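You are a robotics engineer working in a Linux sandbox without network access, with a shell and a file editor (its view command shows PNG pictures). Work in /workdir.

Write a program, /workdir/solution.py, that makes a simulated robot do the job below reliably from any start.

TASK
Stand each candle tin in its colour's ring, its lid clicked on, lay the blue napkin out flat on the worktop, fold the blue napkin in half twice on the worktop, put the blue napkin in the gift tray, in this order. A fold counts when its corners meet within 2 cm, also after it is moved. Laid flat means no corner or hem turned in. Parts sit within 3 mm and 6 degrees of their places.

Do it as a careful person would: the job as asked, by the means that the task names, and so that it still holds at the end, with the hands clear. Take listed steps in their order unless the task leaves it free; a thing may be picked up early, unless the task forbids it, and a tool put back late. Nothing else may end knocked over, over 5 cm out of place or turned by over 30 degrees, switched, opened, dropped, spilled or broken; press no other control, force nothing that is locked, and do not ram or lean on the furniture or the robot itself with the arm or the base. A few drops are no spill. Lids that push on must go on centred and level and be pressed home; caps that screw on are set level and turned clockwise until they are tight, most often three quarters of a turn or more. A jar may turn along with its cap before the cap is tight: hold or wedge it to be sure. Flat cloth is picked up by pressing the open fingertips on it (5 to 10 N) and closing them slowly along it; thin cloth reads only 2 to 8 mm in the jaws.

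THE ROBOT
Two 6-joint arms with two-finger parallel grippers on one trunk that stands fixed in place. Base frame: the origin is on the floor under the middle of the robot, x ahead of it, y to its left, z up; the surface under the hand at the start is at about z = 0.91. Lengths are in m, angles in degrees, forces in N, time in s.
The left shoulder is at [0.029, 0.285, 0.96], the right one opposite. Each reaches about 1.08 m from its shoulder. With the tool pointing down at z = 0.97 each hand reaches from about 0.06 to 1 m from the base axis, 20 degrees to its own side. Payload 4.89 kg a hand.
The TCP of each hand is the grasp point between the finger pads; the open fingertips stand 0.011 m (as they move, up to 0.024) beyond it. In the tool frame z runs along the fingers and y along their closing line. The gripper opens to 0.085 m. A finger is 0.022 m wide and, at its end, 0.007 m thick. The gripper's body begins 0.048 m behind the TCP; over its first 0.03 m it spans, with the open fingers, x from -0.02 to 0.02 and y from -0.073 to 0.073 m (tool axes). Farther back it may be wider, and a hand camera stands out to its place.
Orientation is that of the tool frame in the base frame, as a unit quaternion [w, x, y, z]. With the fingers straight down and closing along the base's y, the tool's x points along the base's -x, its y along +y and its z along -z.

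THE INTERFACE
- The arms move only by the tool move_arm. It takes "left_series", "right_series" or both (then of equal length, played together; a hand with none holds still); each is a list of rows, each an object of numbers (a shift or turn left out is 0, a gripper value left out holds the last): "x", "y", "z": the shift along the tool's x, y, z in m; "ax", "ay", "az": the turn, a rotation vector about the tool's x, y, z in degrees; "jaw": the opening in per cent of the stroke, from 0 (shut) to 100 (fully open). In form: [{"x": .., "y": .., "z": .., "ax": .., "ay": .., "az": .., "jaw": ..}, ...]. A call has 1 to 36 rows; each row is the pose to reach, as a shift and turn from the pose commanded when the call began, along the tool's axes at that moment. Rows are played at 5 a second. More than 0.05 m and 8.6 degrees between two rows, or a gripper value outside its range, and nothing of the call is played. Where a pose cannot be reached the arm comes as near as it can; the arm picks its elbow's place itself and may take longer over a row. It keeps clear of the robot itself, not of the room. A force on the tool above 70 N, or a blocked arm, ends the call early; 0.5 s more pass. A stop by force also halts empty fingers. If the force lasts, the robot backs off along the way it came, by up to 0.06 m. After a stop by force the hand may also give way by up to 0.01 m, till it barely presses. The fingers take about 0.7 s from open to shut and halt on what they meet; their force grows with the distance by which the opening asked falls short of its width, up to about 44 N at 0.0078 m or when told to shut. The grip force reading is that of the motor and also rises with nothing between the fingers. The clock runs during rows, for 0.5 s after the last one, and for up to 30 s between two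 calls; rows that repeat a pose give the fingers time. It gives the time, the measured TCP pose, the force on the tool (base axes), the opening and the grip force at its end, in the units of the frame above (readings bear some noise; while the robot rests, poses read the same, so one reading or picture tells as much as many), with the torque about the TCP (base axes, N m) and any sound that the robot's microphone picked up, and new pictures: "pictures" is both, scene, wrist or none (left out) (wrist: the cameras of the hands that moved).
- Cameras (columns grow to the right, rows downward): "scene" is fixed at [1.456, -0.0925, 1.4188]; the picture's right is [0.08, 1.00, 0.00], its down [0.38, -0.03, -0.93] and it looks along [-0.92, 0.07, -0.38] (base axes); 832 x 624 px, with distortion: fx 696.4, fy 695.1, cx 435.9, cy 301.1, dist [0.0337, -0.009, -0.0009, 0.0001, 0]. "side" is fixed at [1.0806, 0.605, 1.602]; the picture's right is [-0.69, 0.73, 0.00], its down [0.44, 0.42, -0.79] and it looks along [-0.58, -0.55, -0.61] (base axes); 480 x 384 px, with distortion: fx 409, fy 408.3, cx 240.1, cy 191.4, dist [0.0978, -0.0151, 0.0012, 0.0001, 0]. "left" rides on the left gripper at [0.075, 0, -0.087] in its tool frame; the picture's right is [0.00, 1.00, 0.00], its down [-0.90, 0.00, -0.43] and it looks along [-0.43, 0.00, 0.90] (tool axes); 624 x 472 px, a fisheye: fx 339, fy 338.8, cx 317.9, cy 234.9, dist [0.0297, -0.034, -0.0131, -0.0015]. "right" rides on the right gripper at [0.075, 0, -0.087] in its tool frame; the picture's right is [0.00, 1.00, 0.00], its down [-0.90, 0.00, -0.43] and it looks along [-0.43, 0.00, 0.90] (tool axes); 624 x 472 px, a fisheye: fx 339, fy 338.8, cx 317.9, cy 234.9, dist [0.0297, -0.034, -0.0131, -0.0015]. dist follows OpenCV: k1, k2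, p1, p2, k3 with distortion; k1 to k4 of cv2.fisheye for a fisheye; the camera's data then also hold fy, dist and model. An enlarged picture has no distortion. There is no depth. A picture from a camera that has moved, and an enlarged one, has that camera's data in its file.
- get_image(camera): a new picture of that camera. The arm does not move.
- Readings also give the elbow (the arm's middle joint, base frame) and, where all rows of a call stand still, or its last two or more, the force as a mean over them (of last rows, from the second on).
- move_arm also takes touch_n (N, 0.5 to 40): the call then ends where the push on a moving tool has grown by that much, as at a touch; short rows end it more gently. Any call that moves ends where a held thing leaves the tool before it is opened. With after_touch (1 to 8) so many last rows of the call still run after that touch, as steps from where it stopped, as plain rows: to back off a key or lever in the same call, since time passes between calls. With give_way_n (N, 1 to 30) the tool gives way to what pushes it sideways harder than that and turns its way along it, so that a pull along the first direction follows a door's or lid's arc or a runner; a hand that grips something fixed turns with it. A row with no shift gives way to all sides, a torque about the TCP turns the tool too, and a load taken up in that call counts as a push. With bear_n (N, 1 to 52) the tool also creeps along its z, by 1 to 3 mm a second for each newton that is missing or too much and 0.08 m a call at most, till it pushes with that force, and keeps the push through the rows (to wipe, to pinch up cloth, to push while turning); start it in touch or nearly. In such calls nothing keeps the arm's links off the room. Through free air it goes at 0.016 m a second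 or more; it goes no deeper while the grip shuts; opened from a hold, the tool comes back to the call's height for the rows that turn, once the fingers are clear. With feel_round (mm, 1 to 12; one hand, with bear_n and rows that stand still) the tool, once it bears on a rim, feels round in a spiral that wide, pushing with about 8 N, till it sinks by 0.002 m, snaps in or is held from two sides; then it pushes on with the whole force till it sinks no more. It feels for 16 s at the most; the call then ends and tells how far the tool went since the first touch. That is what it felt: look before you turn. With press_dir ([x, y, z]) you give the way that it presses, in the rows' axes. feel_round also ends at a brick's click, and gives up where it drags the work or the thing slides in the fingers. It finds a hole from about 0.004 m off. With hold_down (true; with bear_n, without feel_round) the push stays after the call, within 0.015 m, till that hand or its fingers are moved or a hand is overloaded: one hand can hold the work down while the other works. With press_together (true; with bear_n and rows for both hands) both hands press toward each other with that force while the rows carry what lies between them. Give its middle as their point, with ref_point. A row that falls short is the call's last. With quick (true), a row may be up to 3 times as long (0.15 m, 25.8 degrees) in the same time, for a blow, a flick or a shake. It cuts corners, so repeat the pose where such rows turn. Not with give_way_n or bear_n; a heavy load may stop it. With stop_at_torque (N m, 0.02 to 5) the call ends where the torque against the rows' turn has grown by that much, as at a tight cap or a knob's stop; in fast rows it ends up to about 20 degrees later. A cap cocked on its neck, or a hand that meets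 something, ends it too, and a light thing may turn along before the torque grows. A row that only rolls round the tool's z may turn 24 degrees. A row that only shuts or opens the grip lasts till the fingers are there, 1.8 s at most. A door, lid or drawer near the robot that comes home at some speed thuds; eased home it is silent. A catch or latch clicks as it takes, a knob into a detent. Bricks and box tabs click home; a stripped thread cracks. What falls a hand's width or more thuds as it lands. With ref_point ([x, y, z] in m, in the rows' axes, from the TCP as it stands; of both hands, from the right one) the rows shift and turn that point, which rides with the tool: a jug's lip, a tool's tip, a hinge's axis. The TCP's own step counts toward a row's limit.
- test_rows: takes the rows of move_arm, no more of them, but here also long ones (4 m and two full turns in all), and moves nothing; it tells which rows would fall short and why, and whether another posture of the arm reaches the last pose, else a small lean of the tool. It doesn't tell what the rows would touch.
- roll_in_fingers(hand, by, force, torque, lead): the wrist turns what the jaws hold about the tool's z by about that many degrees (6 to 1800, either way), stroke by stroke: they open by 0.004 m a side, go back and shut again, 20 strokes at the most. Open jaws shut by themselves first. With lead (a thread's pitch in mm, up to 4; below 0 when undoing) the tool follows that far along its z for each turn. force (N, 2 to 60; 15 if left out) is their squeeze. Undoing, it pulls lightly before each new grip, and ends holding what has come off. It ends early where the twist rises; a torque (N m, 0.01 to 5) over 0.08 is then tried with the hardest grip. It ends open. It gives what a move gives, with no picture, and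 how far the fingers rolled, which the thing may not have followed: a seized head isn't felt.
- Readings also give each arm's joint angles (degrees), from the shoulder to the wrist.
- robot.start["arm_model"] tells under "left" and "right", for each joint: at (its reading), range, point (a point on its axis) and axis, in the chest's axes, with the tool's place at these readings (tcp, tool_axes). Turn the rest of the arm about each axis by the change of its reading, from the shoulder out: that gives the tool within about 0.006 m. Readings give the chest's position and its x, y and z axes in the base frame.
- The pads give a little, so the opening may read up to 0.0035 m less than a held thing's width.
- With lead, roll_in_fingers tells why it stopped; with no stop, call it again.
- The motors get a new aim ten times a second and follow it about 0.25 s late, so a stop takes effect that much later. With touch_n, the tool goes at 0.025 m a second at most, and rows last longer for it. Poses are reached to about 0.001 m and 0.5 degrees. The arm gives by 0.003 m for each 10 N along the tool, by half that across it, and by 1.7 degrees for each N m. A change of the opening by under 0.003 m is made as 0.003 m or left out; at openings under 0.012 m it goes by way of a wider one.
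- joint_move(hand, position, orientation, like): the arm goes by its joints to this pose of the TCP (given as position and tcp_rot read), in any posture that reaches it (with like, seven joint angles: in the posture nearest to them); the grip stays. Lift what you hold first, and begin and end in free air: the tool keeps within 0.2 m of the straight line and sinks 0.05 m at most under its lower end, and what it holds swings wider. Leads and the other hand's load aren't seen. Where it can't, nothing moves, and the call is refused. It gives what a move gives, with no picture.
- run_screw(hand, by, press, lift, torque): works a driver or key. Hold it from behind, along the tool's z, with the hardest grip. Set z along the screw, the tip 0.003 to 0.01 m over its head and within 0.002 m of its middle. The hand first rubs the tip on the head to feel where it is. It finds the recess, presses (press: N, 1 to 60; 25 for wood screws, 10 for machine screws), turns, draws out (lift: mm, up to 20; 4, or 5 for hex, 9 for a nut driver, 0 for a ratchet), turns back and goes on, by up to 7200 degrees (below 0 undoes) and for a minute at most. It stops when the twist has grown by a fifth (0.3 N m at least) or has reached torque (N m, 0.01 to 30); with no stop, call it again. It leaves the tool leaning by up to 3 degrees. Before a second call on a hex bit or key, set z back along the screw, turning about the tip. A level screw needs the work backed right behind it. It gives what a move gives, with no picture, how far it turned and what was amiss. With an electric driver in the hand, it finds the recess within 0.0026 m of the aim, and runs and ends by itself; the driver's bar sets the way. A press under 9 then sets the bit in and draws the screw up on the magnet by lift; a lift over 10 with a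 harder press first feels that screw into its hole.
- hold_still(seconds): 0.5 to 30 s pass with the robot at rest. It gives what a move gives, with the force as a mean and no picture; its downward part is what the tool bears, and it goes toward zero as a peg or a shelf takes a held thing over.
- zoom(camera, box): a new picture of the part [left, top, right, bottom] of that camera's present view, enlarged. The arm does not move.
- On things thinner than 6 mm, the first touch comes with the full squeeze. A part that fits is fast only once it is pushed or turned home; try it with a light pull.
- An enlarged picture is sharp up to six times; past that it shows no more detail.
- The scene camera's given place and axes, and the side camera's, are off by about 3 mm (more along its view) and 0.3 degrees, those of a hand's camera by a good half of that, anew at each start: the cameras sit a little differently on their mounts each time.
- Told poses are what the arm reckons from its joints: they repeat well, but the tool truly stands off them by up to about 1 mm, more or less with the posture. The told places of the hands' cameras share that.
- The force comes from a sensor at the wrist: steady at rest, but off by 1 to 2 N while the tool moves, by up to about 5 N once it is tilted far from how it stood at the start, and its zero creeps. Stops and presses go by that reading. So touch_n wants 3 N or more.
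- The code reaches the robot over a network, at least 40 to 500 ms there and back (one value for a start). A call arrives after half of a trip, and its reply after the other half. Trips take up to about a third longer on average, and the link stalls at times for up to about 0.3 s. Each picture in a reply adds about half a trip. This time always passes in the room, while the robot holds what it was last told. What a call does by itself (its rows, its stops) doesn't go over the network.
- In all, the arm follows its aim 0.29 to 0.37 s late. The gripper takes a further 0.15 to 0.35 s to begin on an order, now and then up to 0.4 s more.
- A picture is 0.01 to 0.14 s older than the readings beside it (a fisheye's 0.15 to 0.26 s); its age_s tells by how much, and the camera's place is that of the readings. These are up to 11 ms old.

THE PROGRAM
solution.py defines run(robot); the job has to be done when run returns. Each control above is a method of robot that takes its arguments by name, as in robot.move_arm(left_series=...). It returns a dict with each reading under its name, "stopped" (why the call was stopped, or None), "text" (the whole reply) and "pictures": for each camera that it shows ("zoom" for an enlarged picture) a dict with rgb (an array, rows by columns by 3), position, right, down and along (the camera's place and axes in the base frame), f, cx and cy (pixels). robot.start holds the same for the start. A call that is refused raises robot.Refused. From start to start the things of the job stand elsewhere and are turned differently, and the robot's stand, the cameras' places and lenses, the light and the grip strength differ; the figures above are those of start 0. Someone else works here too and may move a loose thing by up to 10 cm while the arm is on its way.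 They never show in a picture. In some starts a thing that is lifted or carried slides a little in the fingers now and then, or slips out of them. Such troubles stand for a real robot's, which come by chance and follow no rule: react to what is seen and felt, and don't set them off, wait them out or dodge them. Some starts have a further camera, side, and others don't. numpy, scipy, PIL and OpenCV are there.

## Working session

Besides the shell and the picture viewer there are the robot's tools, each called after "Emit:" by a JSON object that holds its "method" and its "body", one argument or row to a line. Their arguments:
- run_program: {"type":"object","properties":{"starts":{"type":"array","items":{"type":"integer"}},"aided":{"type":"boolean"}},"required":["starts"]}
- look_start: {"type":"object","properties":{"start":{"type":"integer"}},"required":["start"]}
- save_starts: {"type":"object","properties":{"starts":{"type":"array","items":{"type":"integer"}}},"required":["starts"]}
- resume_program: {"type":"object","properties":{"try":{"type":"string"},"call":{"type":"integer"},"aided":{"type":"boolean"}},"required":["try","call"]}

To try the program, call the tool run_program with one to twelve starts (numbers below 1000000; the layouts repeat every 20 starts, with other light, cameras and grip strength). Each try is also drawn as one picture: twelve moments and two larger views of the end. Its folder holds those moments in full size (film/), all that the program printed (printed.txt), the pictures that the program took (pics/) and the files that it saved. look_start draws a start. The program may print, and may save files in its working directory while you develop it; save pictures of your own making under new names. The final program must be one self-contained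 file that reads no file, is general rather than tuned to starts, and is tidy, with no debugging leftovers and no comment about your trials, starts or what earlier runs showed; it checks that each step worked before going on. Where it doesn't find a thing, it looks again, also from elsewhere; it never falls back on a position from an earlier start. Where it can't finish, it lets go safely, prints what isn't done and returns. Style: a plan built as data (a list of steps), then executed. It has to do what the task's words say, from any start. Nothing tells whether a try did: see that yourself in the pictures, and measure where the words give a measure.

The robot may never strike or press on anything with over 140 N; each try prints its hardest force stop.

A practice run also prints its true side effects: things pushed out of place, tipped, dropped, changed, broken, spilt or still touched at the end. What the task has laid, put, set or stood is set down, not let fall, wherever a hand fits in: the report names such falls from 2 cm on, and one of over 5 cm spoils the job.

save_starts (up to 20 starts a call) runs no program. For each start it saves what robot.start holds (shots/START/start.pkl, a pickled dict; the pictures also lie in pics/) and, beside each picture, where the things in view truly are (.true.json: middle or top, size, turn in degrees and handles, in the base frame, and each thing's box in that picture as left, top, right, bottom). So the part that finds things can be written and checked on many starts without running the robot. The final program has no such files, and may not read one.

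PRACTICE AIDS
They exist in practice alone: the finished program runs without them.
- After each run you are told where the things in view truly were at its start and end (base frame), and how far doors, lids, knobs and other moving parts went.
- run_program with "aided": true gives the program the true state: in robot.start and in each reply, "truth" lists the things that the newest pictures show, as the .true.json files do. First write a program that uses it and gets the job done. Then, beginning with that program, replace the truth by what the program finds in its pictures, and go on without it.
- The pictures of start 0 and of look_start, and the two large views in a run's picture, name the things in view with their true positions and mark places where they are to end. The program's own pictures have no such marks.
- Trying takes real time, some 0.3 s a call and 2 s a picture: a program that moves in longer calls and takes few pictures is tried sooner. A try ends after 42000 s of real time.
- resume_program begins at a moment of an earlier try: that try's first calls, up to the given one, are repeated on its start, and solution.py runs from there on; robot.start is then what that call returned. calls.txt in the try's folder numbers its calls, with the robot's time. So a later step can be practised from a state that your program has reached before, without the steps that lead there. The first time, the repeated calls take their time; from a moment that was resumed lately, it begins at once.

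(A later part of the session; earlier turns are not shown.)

View /workdir/v/t.jpg

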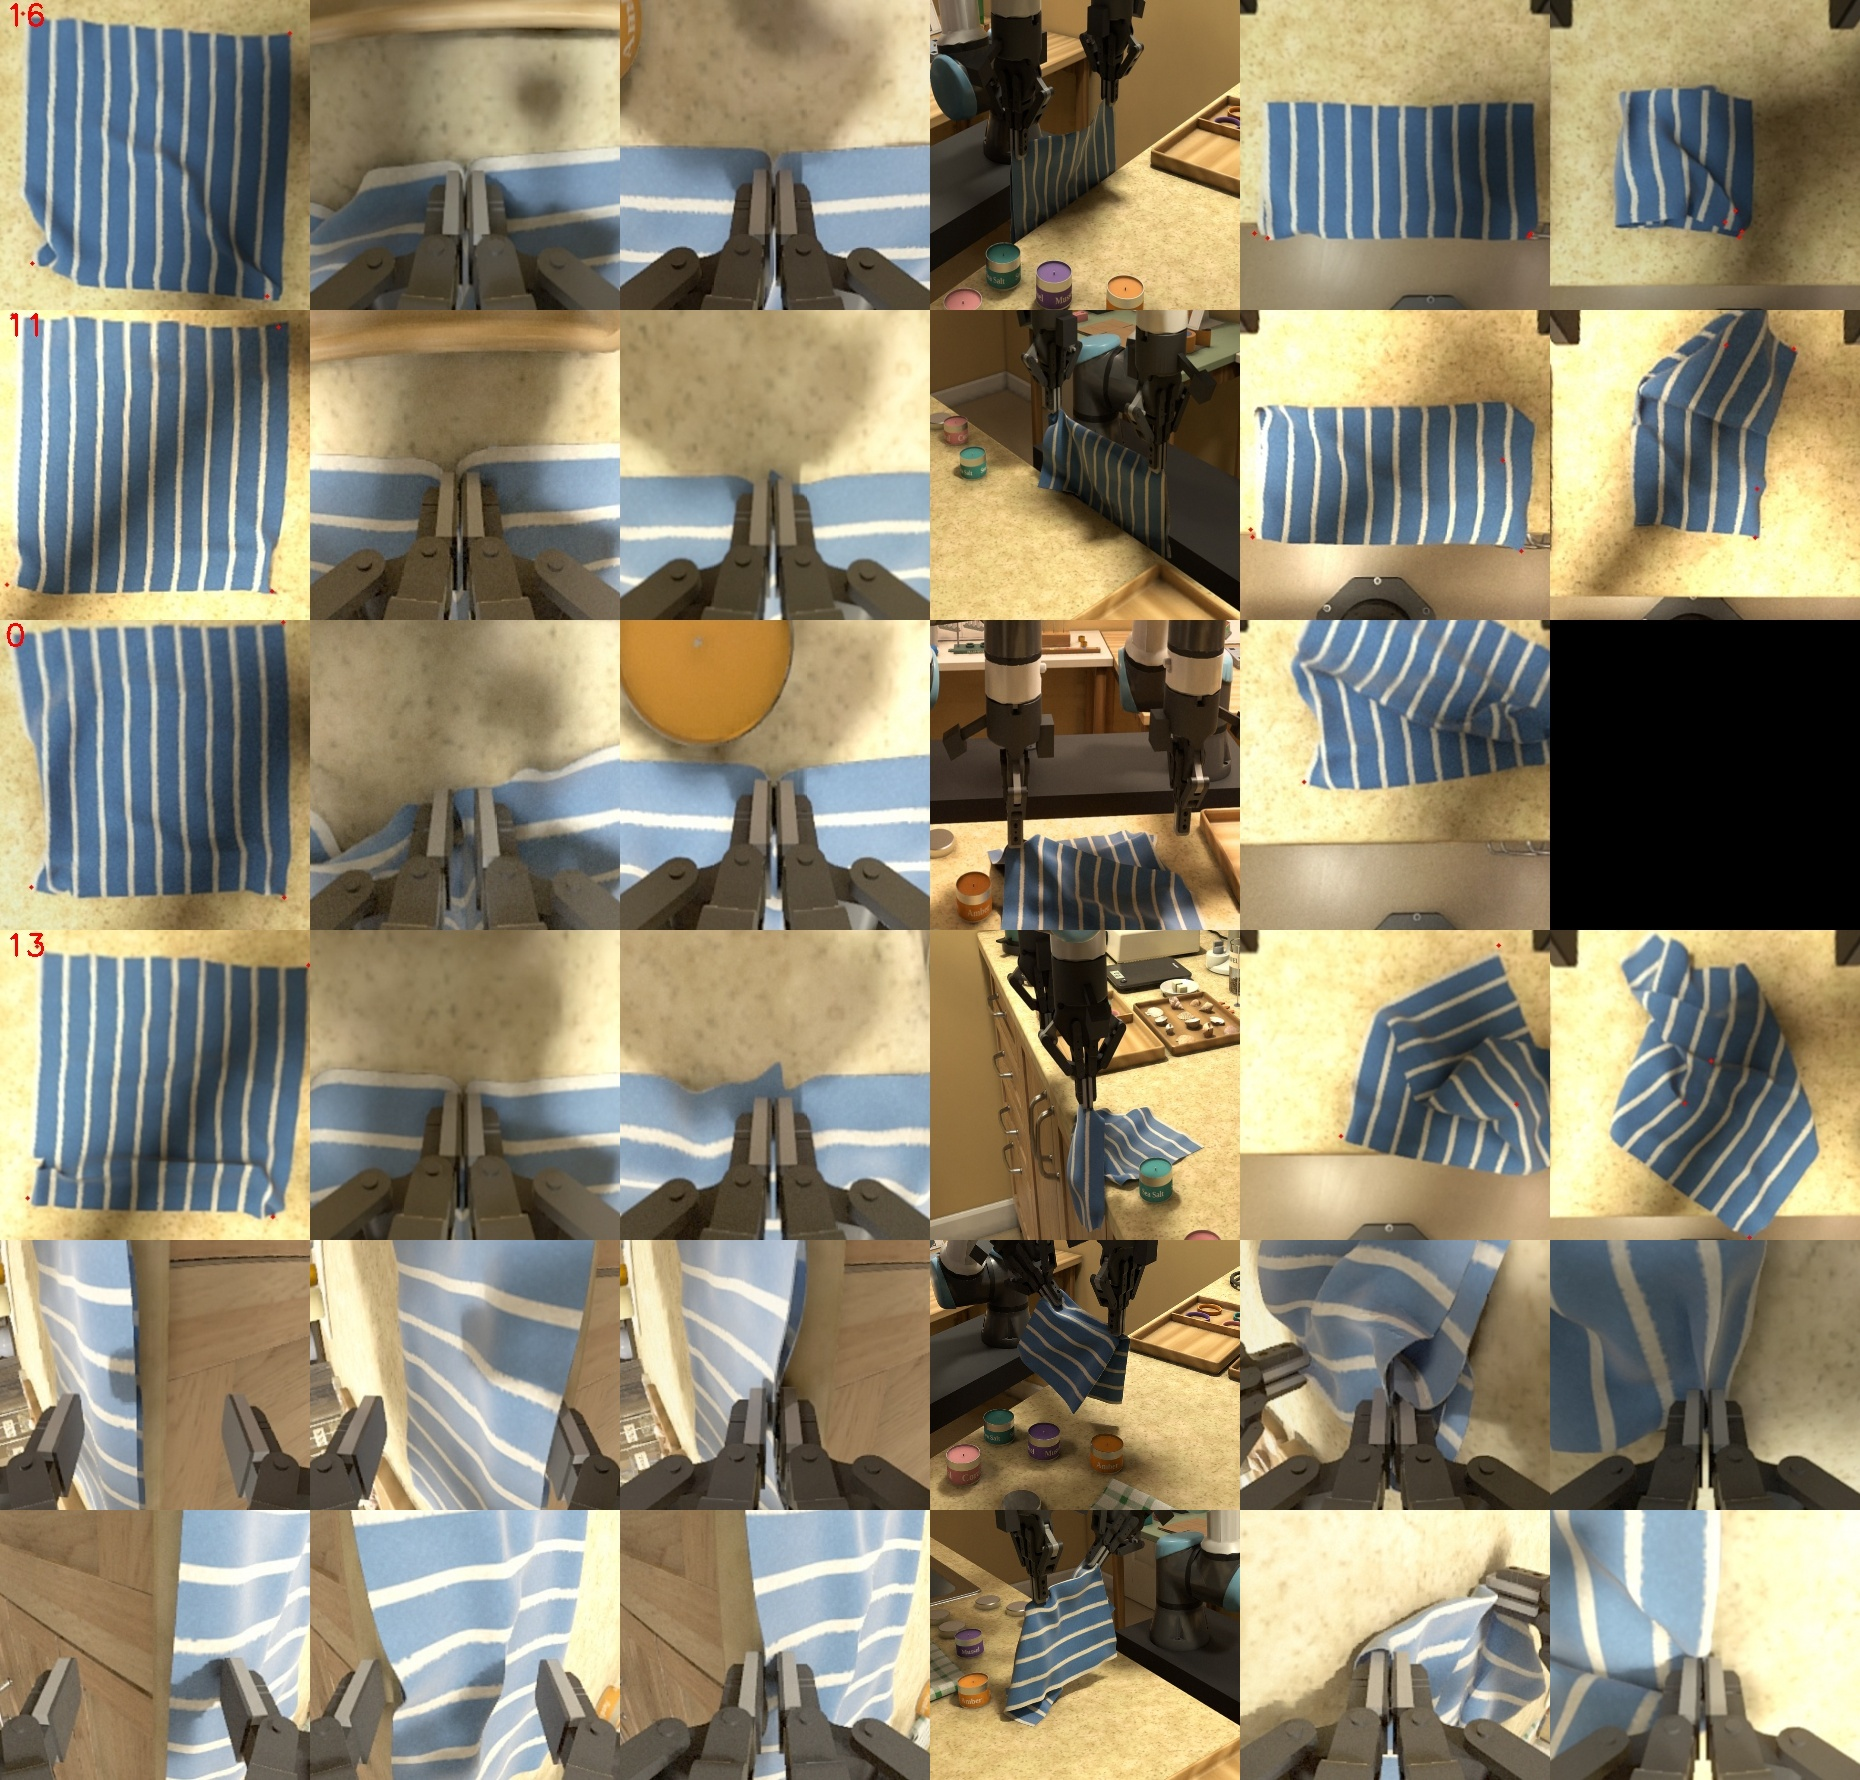

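```bash
cd /workdir && ls && cat dev/xlib.py
```

```text
dev
geo.py
pics
rows.py
runs
sheet.py
shots
solution.py
start0
truth.py
v
import time, pickle
import numpy as np, cv2
from scipy.spatial.transform import Rotation as Rot
HANDS=('left','right')
DOWN=Rot.from_quat([0,1,0,0])
def down(yaw=0.0,pitch=0.0,roll=0.0):
    return Rot.from_euler('z',yaw,degrees=True)*Rot.from_euler('y',pitch,degrees=True)*Rot.from_euler('x',roll,degrees=True)*DOWN
class Rig:
    def __init__(s,robot):
        s.robot=robot; s.last=dict(robot.start); s.cmd={h:(s.pos(h),s.rot(h)) for h in HANDS}
    def note(s,r,aims=None,hands=HANDS):
        s.last.update(r)
        for h in hands:
            F=np.array(r[h+'_contact_force']); R=s.rot(h); f=R.inv().apply(F)
            est=s.pos(h)-R.apply(f*[0.00015,0.00015,0.0003])
            if aims and not r['stopped'] and np.linalg.norm(aims[h][0]-est)<0.004: s.cmd[h]=aims[h][:2]
            else:
                if aims and not r['stopped']: print('   short',h,np.round(aims[h][0]-est,4))
                s.cmd[h]=(est,R)
        return r
    def pos(s,h): return np.array(s.last[h+'_position'],float)
    def rot(s,h):
        w,x,y,z=s.last[h+'_tcp_rot']; return Rot.from_quat([x,y,z,w])
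    def row(s,h,p,R,jaw=None):
        p0,R0=s.cmd[h]; d=R0.inv().apply(p-p0); a=(R0.inv()*R).as_rotvec(degrees=True)
        r=dict(x=d[0],y=d[1],z=d[2],ax=a[0],ay=a[1],az=a[2])
        if jaw is not None: r['jaw']=jaw
        return {k:float(v) for k,v in r.items()}
    def play(s,paths,**kw):
        n=max(len(p) for p in paths.values()); r=None
        for i in range(0,n,36):
            a={h+'_series':[s.row(h,*p[min(j,len(p)-1)]) for j in range(i,min(n,i+36))] for h,p in paths.items()}
            r=s.note(s.robot.move_arm(**a,**kw),None if 'bear_n' in kw else {h:p[min(min(n,i+36),len(p))-1] for h,p in paths.items()},list(paths))
            if r['stopped']: break
        return r
    def go(s,step=0.04,jaw=None,hold=0,**kw):
        goals={h:kw.pop(h) for h in HANDS if h in kw}
        goals={h:(g if isinstance(g,list) else [g]) for h,g in goals.items()}
        cur={h:s.cmd[h] for h in goals}; paths={h:[] for h in goals}
        for k in range(max(len(g) for g in goals.values())):
            nxt={}
            for h,g in goals.items():
                p,R=g[min(k,len(g)-1)]; nxt[h]=(np.array(p,float),cur[h][1] if R is None else R)
            n=max(max(int(np.ceil(np.linalg.norm(nxt[h][0]-cur[h][0])/step)),int(np.ceil(np.degrees((cur[h][1].inv()*nxt[h][1]).magnitude())/8)),1) for h in goals)
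            for h in goals:
                (p0,R0),(p1,R1)=cur[h],nxt[h]; v=(R0.inv()*R1).as_rotvec()
                paths[h]+=[(p0+(p1-p0)*j/n,R0*Rot.from_rotvec(v*j/n),jaw) for j in range(1,n+1)]
            cur=nxt
        for h in goals: paths[h]+=[paths[h][-1]]*hold
        return s.play(paths,**kw)
    def pic(s,h):
        return s.robot.get_image(camera=h)['pictures'][h]
    def zoom(s,h,box):
        return s.robot.zoom(camera=h,box=[int(b) for b in box])['pictures']['zoom']
    def show(s,tag,h=None):
        for k in ([h] if h else HANDS):
            print(tag,k[0],s.last['t'],s.last[k+'_position'],'F',s.last[k+'_contact_force'],'w',s.last[k+'_width'],s.last[k+'_finger_force'],(s.last['stopped'] or '')[17:70])
def dump(name,o): pickle.dump(o,open(name+'.pkl','wb'))
def find(r,name): return [t for t in r['truth'] if t['name']==name]
TZ=0.91
def tip(w):
    s=-0.087+w/2/0.057
    return 0.011+0.057*(np.sqrt(1-s*s)-0.755)
def pct(w): return float(np.clip(w/0.085*100,0,100))
def unit(v): v=np.array(v,float); return v/np.linalg.norm(v)
def nap(r): return find(r,'blue napkin')[0]
def yaw_for(d,near=0):
    a=np.degrees(np.arctan2(d[1],d[0]))-90
    return (a-near+90)%180-90+near
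def snap(g,cam='scene',at=None,half=130):
    r=g.robot.get_image(camera=cam)
    n=[t for t in r.get('truth',[]) if t['name']=='blue napkin']
    if n: print('   nap',n[0]['own_corners'],n[0]['lies_open'],n[0]['top_z'])
    return r
def pinch(g,h,xy,yaw,w=0.04,F=7,n=8,pitch=0):
    R=down(yaw,pitch)
    g.go(**{h:([xy[0],xy[1],TZ+tip(w)+0.012],R)},jaw=pct(w),hold=1)
    g.go(**{h:([xy[0],xy[1],TZ+tip(w)-0.004],R)},step=0.005,touch_n=3); g.show('touch',h)
    rows=[dict(jaw=pct(w))]*3+[dict(jaw=pct(w*(1-k/n))) for k in range(1,n+1)]+[dict(jaw=0.0)]*3
    r=g.note(g.robot.move_arm(**{h+'_series':rows},bear_n=F,pictures='wrist')); g.show('pinched',h)
    return r
def project(pic, P):
    P=np.asarray(P,float); d=P-pic['position']
    x=d@pic['right']; y=d@pic['down']; z=d@pic['along']
    fy=pic.get('fy',pic['f']); k=pic.get('dist')
    if pic.get('model')=='fisheye':
        r=np.hypot(x,y); th=np.arctan2(r,z); t2=th*th
        td=th*(1+t2*(k[0]+t2*(k[1]+t2*(k[2]+t2*k[3]))))
        td=np.where(th>1.25,10,td)
        s=td/np.maximum(r,1e-9); a,b=x*s,y*s
    else:
        z=np.maximum(z,1e-6)
        a,b=x/z,y/z
        if k is not None:
            r2=np.minimum(a*a+b*b,2.0); g=1+r2*(k[0]+r2*(k[1]+r2*k[4]))
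            a,b=a*g+2*k[2]*a*b+k[3]*(r2+2*a*a), b*g+k[2]*(r2+2*b*b)+2*k[3]*a*b
    return np.stack([pic['f']*a+pic['cx'],fy*b+pic['cy']],-1)
def ortho(pic,x0,x1,y0,y1,z,res):
    xs=np.arange(x1,x0,-res); ys=np.arange(y1,y0,-res)
    X,Y=np.meshgrid(xs,ys,indexing='ij')
    uv=project(pic,np.stack([X,Y,np.full_like(X,z)],-1)).astype(np.float32)
    return cv2.remap(pic['rgb'],uv[...,0],uv[...,1],cv2.INTER_CUBIC)
def blue_mask(im):
    f=cv2.GaussianBlur(im.astype(np.float32),(0,0),1.0); r,g,b=f[...,0],f[...,1],f[...,2]
    m=((b-r)/(b+r+10)>0.06)&(b>0.95*g)&(g>r)
    m=cv2.morphologyEx(m.astype(np.uint8),cv2.MORPH_OPEN,np.ones((3,3),np.uint8))
    m=cv2.morphologyEx(m,cv2.MORPH_CLOSE,cv2.getStructuringElement(cv2.MORPH_ELLIPSE,(15,15)))
    return m
def outline(pic,c,half=0.22,name=None,marks=()):
    x1,y1=c[0]+half,c[1]+half
    im=ortho(pic,c[0]-half,x1,c[1]-half,y1,TZ+0.002,0.001)
    cs,_=cv2.findContours(blue_mask(im),cv2.RETR_EXTERNAL,cv2.CHAIN_APPROX_NONE)
    k=max(cs,key=cv2.contourArea)[:,0,:]
    P=np.stack([x1-k[:,1]*0.001,y1-k[:,0]*0.001],1)
    if np.sum(P[:,0]*np.roll(P[:,1],-1)-P[:,1]*np.roll(P[:,0],-1))<0: P=P[::-1]
    if name:
        v=np.ascontiguousarray(im[:,:,::-1])
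        for m in marks: cv2.circle(v,(int((y1-m[1])*1000),int((x1-m[0])*1000)),2,(0,0,255),-1)
        cv2.imwrite(name+'.jpg',v)
    return P
def corner_at(P,q,hem_ccw):
    i0=np.argmin(np.linalg.norm(P-q,axis=1)); n=len(P); best=None
    for i in range(i0-12,i0+13):
        a=unit(P[(i+22)%n]-P[i%n]); b=unit(P[(i-22)%n]-P[i%n])
        if best is None or a@b>best[0]: best=(a@b,P[i%n],a,b)
    _,p,a,b=best; bis=unit(a+b)
    rot=lambda v,t:np.array([v[0]*np.cos(t)-v[1]*np.sin(t),v[0]*np.sin(t)+v[1]*np.cos(t)])
    a,b=rot(bis,-np.pi/4),rot(bis,np.pi/4)
    return (p,a,b) if hem_ccw else (p,b,a)
def overhead(g,c,name,z=1.24,h='left',n=[0]):
    o='right' if h=='left' else 'left'; s=1 if h=='left' else -1
    r=g.go(**{h:([min(c[0]-0.01,0.68),c[1],z],down()),o:([0.55,c[1]-s*0.38,1.15],down())},jaw=100.,pictures='wrist')
    N=nap(r); n[0]+=1; print(name,N['own_corners'],N['lies_open'],N['top_z'],'t',r['t'])
    dump('top%02d_%s'%(n[0],name),r)
    return outline(r['pictures'][h],c,name='top%02d_%s'%(n[0],name),marks=N['own_corners']),N
def pinch2(g,pts,w=0.04,F=7,n=4):
    g.go(**{h:([*p,TZ+tip(w)+0.06],R) for h,(p,R) in pts.items()},jaw=pct(w))
    g.go(**{h:([*p,TZ+tip(w)+0.002],R) for h,(p,R) in pts.items()},step=0.02)
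    rows=[dict(jaw=pct(w))]*3+[dict(jaw=pct(w*(1-k/n))) for k in range(1,n+1)]+[dict(jaw=0.0)]*2
    r=g.note(g.robot.move_arm(**{h+'_series':rows for h in pts},bear_n=F,pictures='wrist'),None,list(pts))
    for h in pts: g.show('pinched',h)
    return r

KEYS={0:(.613,.075),1:(.651,.013),2:(.568,-.054),3:(.674,.08),4:(.761,.003),5:(.721,-.024),6:(.716,-.011),7:(.624,.022),8:(.727,.007),9:(.621,-.003),10:(.56,.049),11:(.518,-.104),12:(.707,-.093),13:(.601,-.052),14:(.594,-.102),15:(.684,-.038),16:(.621,.135),17:(.576,.012),18:(.61,.111),19:(.697,-.095)}
def which(r):
    c=np.array(nap(r)['centre'][:2]); return min(KEYS,key=lambda k:np.linalg.norm(c-KEYS[k]))
def tray(r): return np.array([t for t in find(r,'gift tray') if 'top' in t][0]['top'][:2])+[0,0.076]
def wrist(g,name):
    for h in HANDS: cv2.imwrite('w_%s_%s.jpg'%(name,h),(255*(g.pic(h)['rgb'][110:400,150:490,::-1]/255.)**0.6).astype(np.uint8))
def side(g,name,at,half=0.2):
    p=g.robot.start['pictures']['scene']; uv=project(p,at); r=half*p['f']/np.linalg.norm(np.array(at)-p['position'])
    H,W=p['rgb'].shape[:2]; u=np.clip(uv[0],r,W-r); v=np.clip(uv[1],r,H-r)
    cv2.imwrite('s_%s.jpg'%name,g.zoom('scene',[u-r,v-r,u+r,v+r])['rgb'][:,:,::-1])
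SIDE={'left':1,'right':-1}
def stretch(h,p,R):
    s=SIDE[h]; z=R.apply([0,0,1.]); W=np.array(p)-0.242*z-[0.06,0.42*s,0.96]
    a=np.arctan2(W[1],W[0])+s*np.arcsin(0.134/np.hypot(W[0],W[1]))
    e=np.array([np.cos(a),np.sin(a),0]); n=np.array([-e[1],e[0],0])
    k=unit(np.cross(z,n)); V=W-0.1*k
    return np.hypot(V@e,V[2])
def Ry(a): return Rot.from_euler('y',a,degrees=True)
def Rx(a): return Rot.from_euler('x',a,degrees=True)
def at_tip(q,R,w,dz):
    return np.array([q[0],q[1],TZ+dz+0.011*abs(R.apply([1,0,0])[2])])-R.apply([0,0,tip(w)])
def pinch3(g,pts,w=0.03,F=7,n=3):
    g.go(**{h:(at_tip(q,R,w,0.04),R) for h,(q,R) in pts.items()},jaw=pct(w))
    g.go(**{h:(at_tip(q,R,w,0.004),R) for h,(q,R) in pts.items()},step=0.02)
    rows=[dict(jaw=pct(w))]*3+[dict(jaw=pct(w*(1-k/n))) for k in range(1,n+1)]+[dict(jaw=0.0)]*2
    dirs={h:R.inv().apply([0,0,-1.]) for h,(q,R) in pts.items()}
    groups=[list(pts)] if np.linalg.norm(dirs[list(pts)[0]]-dirs[list(pts)[-1]])<0.1 else [[h] for h in pts]
    for G in groups:
        g.note(g.robot.move_arm(**{h+'_series':rows for h in G},bear_n=F,press_dir=[float(x) for x in dirs[G[0]]]),None,G)
    a=[(g.last[h+'_width'],g.last[h+'_finger_force']) for h in pts]
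    g.go(**{h:(g.pos(h)+[0,0,0.001],None) for h in pts},jaw=0.0,hold=3)
    print('pinch',g.last['t'],a,'->',[(g.last[h+'_width'],g.last[h+'_finger_force']) for h in pts])
def seq(g,L,**kw):
    r=g.go(**{h:[k[h] for k in L] for h in L[0]},**kw)
    if r['stopped']: print('  STOP',r['stopped'][:90])
def fold(g,pts,goal,rise,endz,comb=0.03):
    L=[]
    for t in np.linspace(0,1,11)[1:]:
        s=(1-np.cos(np.pi*t))/2; z=rise*np.sin(np.pi*t)+endz*t
        L.append({h:(at_tip(q+(goal[h]-q)*s,R,0,z),R) for h,(q,R) in pts.items()})
    seq(g,L,step=0.03); print('held',[(g.last[h+'_width'],g.last[h+'_finger_force']) for h in pts])
    g.go(**{h:g.cmd[h] for h in pts},jaw=pct(0.025),hold=2)
    d={h:np.array([*unit(goal[h]-q),0]) for h,(q,R) in pts.items()}
    g.go(**{h:[(g.pos(h)+d[h]*comb+[0,0,.008],None),(g.pos(h)+d[h]*comb+[0,0,.07],None)] for h in pts},step=0.02)
def pinch4(g,pts,w=0.03,F=7,two=False):
    g.go(**{h:(at_tip(q,R,w,0.04),R) for h,(q,R) in pts.items()},jaw=pct(w))
    g.go(**{h:(at_tip(q,R,w,0.003),R) for h,(q,R) in pts.items()},step=0.02)
    H=list(pts); d=[float(x) for x in pts[H[0]][1].inv().apply([0,0,-1.])]
    def bear(ws,F): g.note(g.robot.move_arm(**{h+'_series':[dict(jaw=pct(x)) for x in ws] for h in H},bear_n=F,press_dir=d),None,H)
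    if two:
        bear([w]*3+[(w+.008)/2,.008],F); a=[(g.last[h+'_width'],g.last[h+'_finger_force']) for h in pts]
        g.go(**{h:(g.pos(h)-[0,0,0.0002],None) for h in pts},hold=1)
        g.go(**{h:g.cmd[h] for h in pts},jaw=0.0,hold=3)
    else:
        bear([w]*3+[w/2,0,0,0],F); a=''
    print('pinch',g.last['t'],a,'->',[(g.last[h+'_width'],g.last[h+'_finger_force']) for h in pts])
def lower_tip(x,y,z,sig,h,w):
    s=np.radians(sig); d=np.array([np.cos(s),0,-np.sin(s)]); n=np.array([np.sin(s),0,np.cos(s)])
    return np.array([x,y,z])+n*w/2-d*tip(w), Ry(sig-90)*down(-90*SIDE[h])
def held(g,tag): print(tag,[(g.last[h+'_width'],g.last[h+'_finger_force'],g.last[h+'_contact_force']) for h in HANDS])
```

```bash
cd /workdir && cat dev/e6.py && cat truth.py geo.py sheet.py rows.py && ls runs
```

```text
# flatten kind(a,b,ang), two-stage, fold1 w, overhang, slope
KIND=dict(Sout=(.013,.010,90),Sin=(.013,.020,90),Hin=(.022,.012,0),Hout=(.010,.012,0))
VAR={9:('Sout',1,.03,.025,45),11:('Hout',1,.03,.025,45),16:('Sin',1,.04,.03,30),0:('Hin',1,.03,.02,45),2:('Sin',0,.04,.025,30),13:('Hout',0,.025,.03,45)}
def run(robot):
    g=Rig(robot); t0=time.time(); V=VAR[which(robot.start)]; print(V)
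    kind,two,w1,over,sig=V; a,b,ang=KIND[kind]
    c=np.array(nap(robot.start)['centre'])[:2]; T=tray(robot.start); front=T[0]-0.125
    P,N=overhead(g,c,'start',z=1.15); C=np.array(N['own_corners'])[:,:2]
    pts={}
    for h,k in (('left',3),('right',2)):
        p,u,v=corner_at(P,C[k],h=='left'); p=p-u*0.006*(h=='left'); pts[h]=(p+u*a+v*b,down(yaw_for(u)-SIDE[h]*ang))
    pinch4(g,pts,two=two)
    g.go(**{h:([*pts[h][0],1.0],None) for h in HANDS},step=0.03)
    y0=T[1]-0.37; xn=front+0.045; hw=np.linalg.norm(pts['left'][0]-pts['right'][0])/2
    def both(x,z,hw,p=0): return {h:([x,y0+s*hw,z],Ry(p)*down(-s*ang)) for h,s in SIDE.items()}
    g.go(**both(xn+.15,1.22,hw,-20),step=0.04)
    if min(g.last[h+'_width'] for h in HANDS)<0.0005: print('lost'); return
    g.go(**both(xn+.15,1.22,0.145,-20),step=0.004,touch_n=3)
    hw=(g.pos('left')[1]-g.pos('right')[1])/2-0.002; print('hw',hw)
    xf=min(xn+0.33,0.90)
    seq(g,[both(xf,1.21,hw,-40)],step=0.035,hold=1)
    seq(g,[both(xf-0.04,1.15,hw,-35),both(xn+0.12,0.98,hw,-5),both(xn+.04,0.942,hw,0),both(xn,0.938,hw,0)],step=0.03)
    out={h:np.array([-1.,0,0]) if ang else np.array([0,s,0.]) for h,s in SIDE.items()}
    paths={h:[(*g.cmd[h],0.)]*2+[(g.cmd[h][0]+out[h]*0.008*k,g.cmd[h][1],pct(0.016*k)) for k in (1,2)] for h in HANDS}
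    g.play(paths,bear_n=4); wrist(g,'0open')
    g.go(**{h:(g.pos(h)+[0,0,.06],None) for h in HANDS})
    P,N=overhead(g,[xn+.11,y0],'flat',z=1.22)
    if N['lies_open']<0.85: return
    def box():
        B=cv2.boxPoints(cv2.minAreaRect((P*1000).astype(np.float32)))/1000; c=B.mean(0)
        return [B[np.argmax((B-c)@d)].astype(float) for d in ([1,1],[1,-1],[-1,-1],[-1,1])]
    C=np.array(N['own_corners'])[:,:2]; K=[corner_at(P,C[0],False)[0]+[0,.006],corner_at(P,C[1],True)[0]]
    B=box(); v=unit(B[3]-B[0]); u=unit(B[1]-B[0]); pts={}
    for h,k,s in (('left',0,1),('right',1,-1)):
        m=K[k]+v*0.141; near=P[np.abs((P-m)@v)<0.008]; e=near[np.argmin(np.linalg.norm(near-m,axis=1))]
        m=m+u*((e-m)@u)+u*s*(0.013-0.006*(h=='left')); pts[h]=(m,down(yaw_for(u)-s*90))
    pinch4(g,pts,w=w1,two=two); wrist(g,'1pinch')
    hw=np.linalg.norm(pts['left'][0]-pts['right'][0])/2; ang=90
    top=TZ+0.024+0.155; xe=front+0.1425-w1/2+0.002-over
    seq(g,[{h:([*pts[h][0],1.0],None) for h in HANDS},both(pts['left'][0][0]-.03,top,hw),both(front-0.03,top,hw),both(front-0.03,top-0.055,hw)],step=0.03,hold=2); side(g,'1hang',[front,y0,0.98])
    seq(g,[both(front+0.03,TZ+0.024+0.05,hw),both(xe-0.03,TZ+0.024+0.012,hw),both(xe,TZ+0.024+0.005,hw)],step=0.02); held(g,'laid')
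    g.go(**{h:(g.cmd[h][0]+[0.008,0,0],None) for h in HANDS},jaw=pct(0.02),hold=2)
    g.go(**{h:(g.pos(h)+[0,0,.06],None) for h in HANDS},step=0.02)
    P,N=overhead(g,[front+.05,y0],'fold1',z=1.17)
    if N['lies_open']>0.6: return
    B=box(); print('box',np.round(B,3).tolist(),'front',front); ym=np.mean([q[1] for q in B])+0.003
    far='left' if y0>=0 else 'right'; near='right' if far=='left' else 'left'
    xc=P[np.abs(P[:,1]-ym)<0.01][:,0].max(); yn=ym-0.0145
    g.go(**{near:lower_tip(front-0.07,yn,TZ+0.08,sig,near,0.06),far:([xc+0.02,ym+SIDE[far]*0.1,1.1],down())},jaw=pct(0.06))
    g.go(**{near:[lower_tip(front-0.06,yn,TZ-0.035,sig,near,0.06)]},step=0.03); wrist(g,'2before')
    g.go(**{near:[lower_tip(front-0.005,yn,TZ-0.035,sig,near,0.06),lower_tip(front-0.005,yn,TZ+0.002,sig,near,0.06)]},step=0.012); wrist(g,'3under'); held(g,'under')
    g.play({near:[(*lower_tip(front-0.005,yn,TZ+0.004,sig,near,w),pct(w)) for w in (0.045,0.03,0.015,0,0,0)]}); wrist(g,'4shut'); held(g,'shut')
    q=np.array([xc-0.013,ym]); pinch4(g,{far:(q,down())},w=0.03,two=two); wrist(g,'5pinch')
    def pair(dx,y,z,s=45): return {near:lower_tip(front-0.005+dx,y-0.0145,TZ+z+0.008,s,near,0),far:(at_tip([q[0]+dx,y],down(),0,z),down())}
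    seq(g,[pair(0,ym,0.05,sig),pair(0.03,ym-0.02,0.155),pair(0.08,y0-0.11,0.155)],step=0.025,hold=2); held(g,'hang'); side(g,'2hang',[front+.1,y0-.1,0.98])
    seq(g,[pair(0.08,y0-0.07,0.115),pair(0.08,y0+0.04,0.025),pair(0.08,y0+0.09,0.006)],step=0.02); held(g,'laid'); wrist(g,'6laid')
    p,R=g.cmd[near]; g.go(**{near:(p+R.apply([0,0,0])+[0.005,0,0.005],R)},jaw=pct(0.014),hold=2)
    p,R=g.cmd[near]; g.go(**{near:[(p+[-0.04,0,0.006],R),(p+[-0.08,0,0.08],R)]},step=0.015)
    g.go(**{far:(g.cmd[far][0]+[0,0.008,0],None)},jaw=pct(0.02),hold=2)
    g.go(**{far:(g.pos(far)+[0,0,.06],None)},step=0.02)
    g.go(**{h:([0.55,y0+s*0.2,1.12],down()) for h,s in SIDE.items()})
    P,N=overhead(g,[front+.12,y0+0.02],'fold2',z=1.15)
    print('real',time.time()-t0)
import json,glob,pickle,numpy as np
def things(i):
    out={}
    for f in sorted(glob.glob(f'/workdir/shots/{i}/pics/*.true.json')):
        for t in json.load(open(f))['things']:
            t.pop('box',None)
            out[(t['name'],tuple(t.get('centre',t.get('top'))))]=t
    return list(out.values())
def start(i): return pickle.load(open(f'/workdir/shots/{i}/start.pkl','rb'))
import numpy as np, cv2
def project(pic, P):
    P=np.asarray(P,float); d=P-pic['position']
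    x=d@pic['right']; y=d@pic['down']; z=d@pic['along']
    fy=pic.get('fy',pic['f']); k=pic.get('dist')
    if pic.get('model')=='fisheye':
        r=np.hypot(x,y); th=np.arctan2(r,z); t2=th*th
        td=th*(1+t2*(k[0]+t2*(k[1]+t2*(k[2]+t2*k[3]))))
        td=np.where(th>1.25,10,td)
        s=td/np.maximum(r,1e-9); a,b=x*s,y*s
    else:
        z=np.maximum(z,1e-6)
        a,b=x/z,y/z
        if k is not None:
            r2=np.minimum(a*a+b*b,2.0); g=1+r2*(k[0]+r2*(k[1]+r2*k[4]))
            a,b=a*g+2*k[2]*a*b+k[3]*(r2+2*a*a), b*g+k[2]*(r2+2*b*b)+2*k[3]*a*b
    return np.stack([pic['f']*a+pic['cx'],fy*b+pic['cy']],-1)
def ortho(pic,x0,x1,y0,y1,z,res):
    xs=np.arange(x1,x0,-res); ys=np.arange(y1,y0,-res)
    X,Y=np.meshgrid(xs,ys,indexing='ij')
    uv=project(pic,np.stack([X,Y,np.full_like(X,z)],-1)).astype(np.float32)
    return cv2.remap(pic['rgb'],uv[...,0],uv[...,1],cv2.INTER_CUBIC)
import sys,glob,cv2,numpy as np,os,re
# usage: sheet.py rundir regex [cols] [width] [from] [to]
d=sorted(glob.glob('/workdir/runs/'+sys.argv[1]+'*'))[-1]
fs=[f for f in sorted(glob.glob(d+'/pics/*.png')+glob.glob(d+'/*.jpg')) if re.search(sys.argv[2],os.path.basename(f))]
cols=int(sys.argv[3]) if len(sys.argv)>3 else 4; W=int(sys.argv[4]) if len(sys.argv)>4 else 400
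if len(sys.argv)>5: fs=fs[int(sys.argv[5]):int(sys.argv[6]) if len(sys.argv)>6 else None]
ims=[]
for f in fs:
    im=cv2.imread(f); im=cv2.resize(im,(W,int(W*im.shape[0]/im.shape[1])),interpolation=cv2.INTER_AREA)
    cv2.putText(im,os.path.basename(f)[:-4],(3,14),0,.5,(0,0,255),1); ims.append(im)
H=max(i.shape[0] for i in ims); ims=[np.pad(i,((0,H-i.shape[0]),(0,0),(0,0))) for i in ims]
while len(ims)%cols: ims.append(ims[0]*0)
cv2.imwrite('/workdir/v/t.jpg',np.vstack([np.hstack(ims[r:r+cols]) for r in range(0,len(ims),cols)]))
print(d,len(fs))
import cv2,numpy as np,glob,sys
# rows.py RUN starts(comma) size pattern...
run=sys.argv[1]; S=int(sys.argv[3]); rows=[]
for s in sys.argv[2].split(','):
    d=f'/workdir/runs/{run}_start{s}/'; r=[]
    for p in sys.argv[4:]:
        crop=0
        if p.endswith(':c'): p=p[:-2]; crop=1
        f=sorted(glob.glob(d+p))
        im=cv2.imread(f[-1]) if f else np.zeros((S,S,3),np.uint8)
        if crop: n=im.shape[0]//8; im=im[n:-n,n:-n]
        r.append(cv2.resize(im,(S,S),interpolation=cv2.INTER_AREA))
    r=np.hstack(r); cv2.putText(r,s,(5,25),0,1,(0,0,255),2); rows.append(r)
cv2.imwrite('/workdir/v/t.jpg',np.vstack(rows))
002_start0
003_start2
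004_start11
004_start13
004_start2
004_start9
005_start0
005_start11
005_start13
005_start16
005_start17
005_start2
005_start3
005_start9
006_start0
006_start11
006_start13
006_start16
006_start2
006_start9
007_start0
007_start11
007_start13
007_start16
007_start2
007_start9
```

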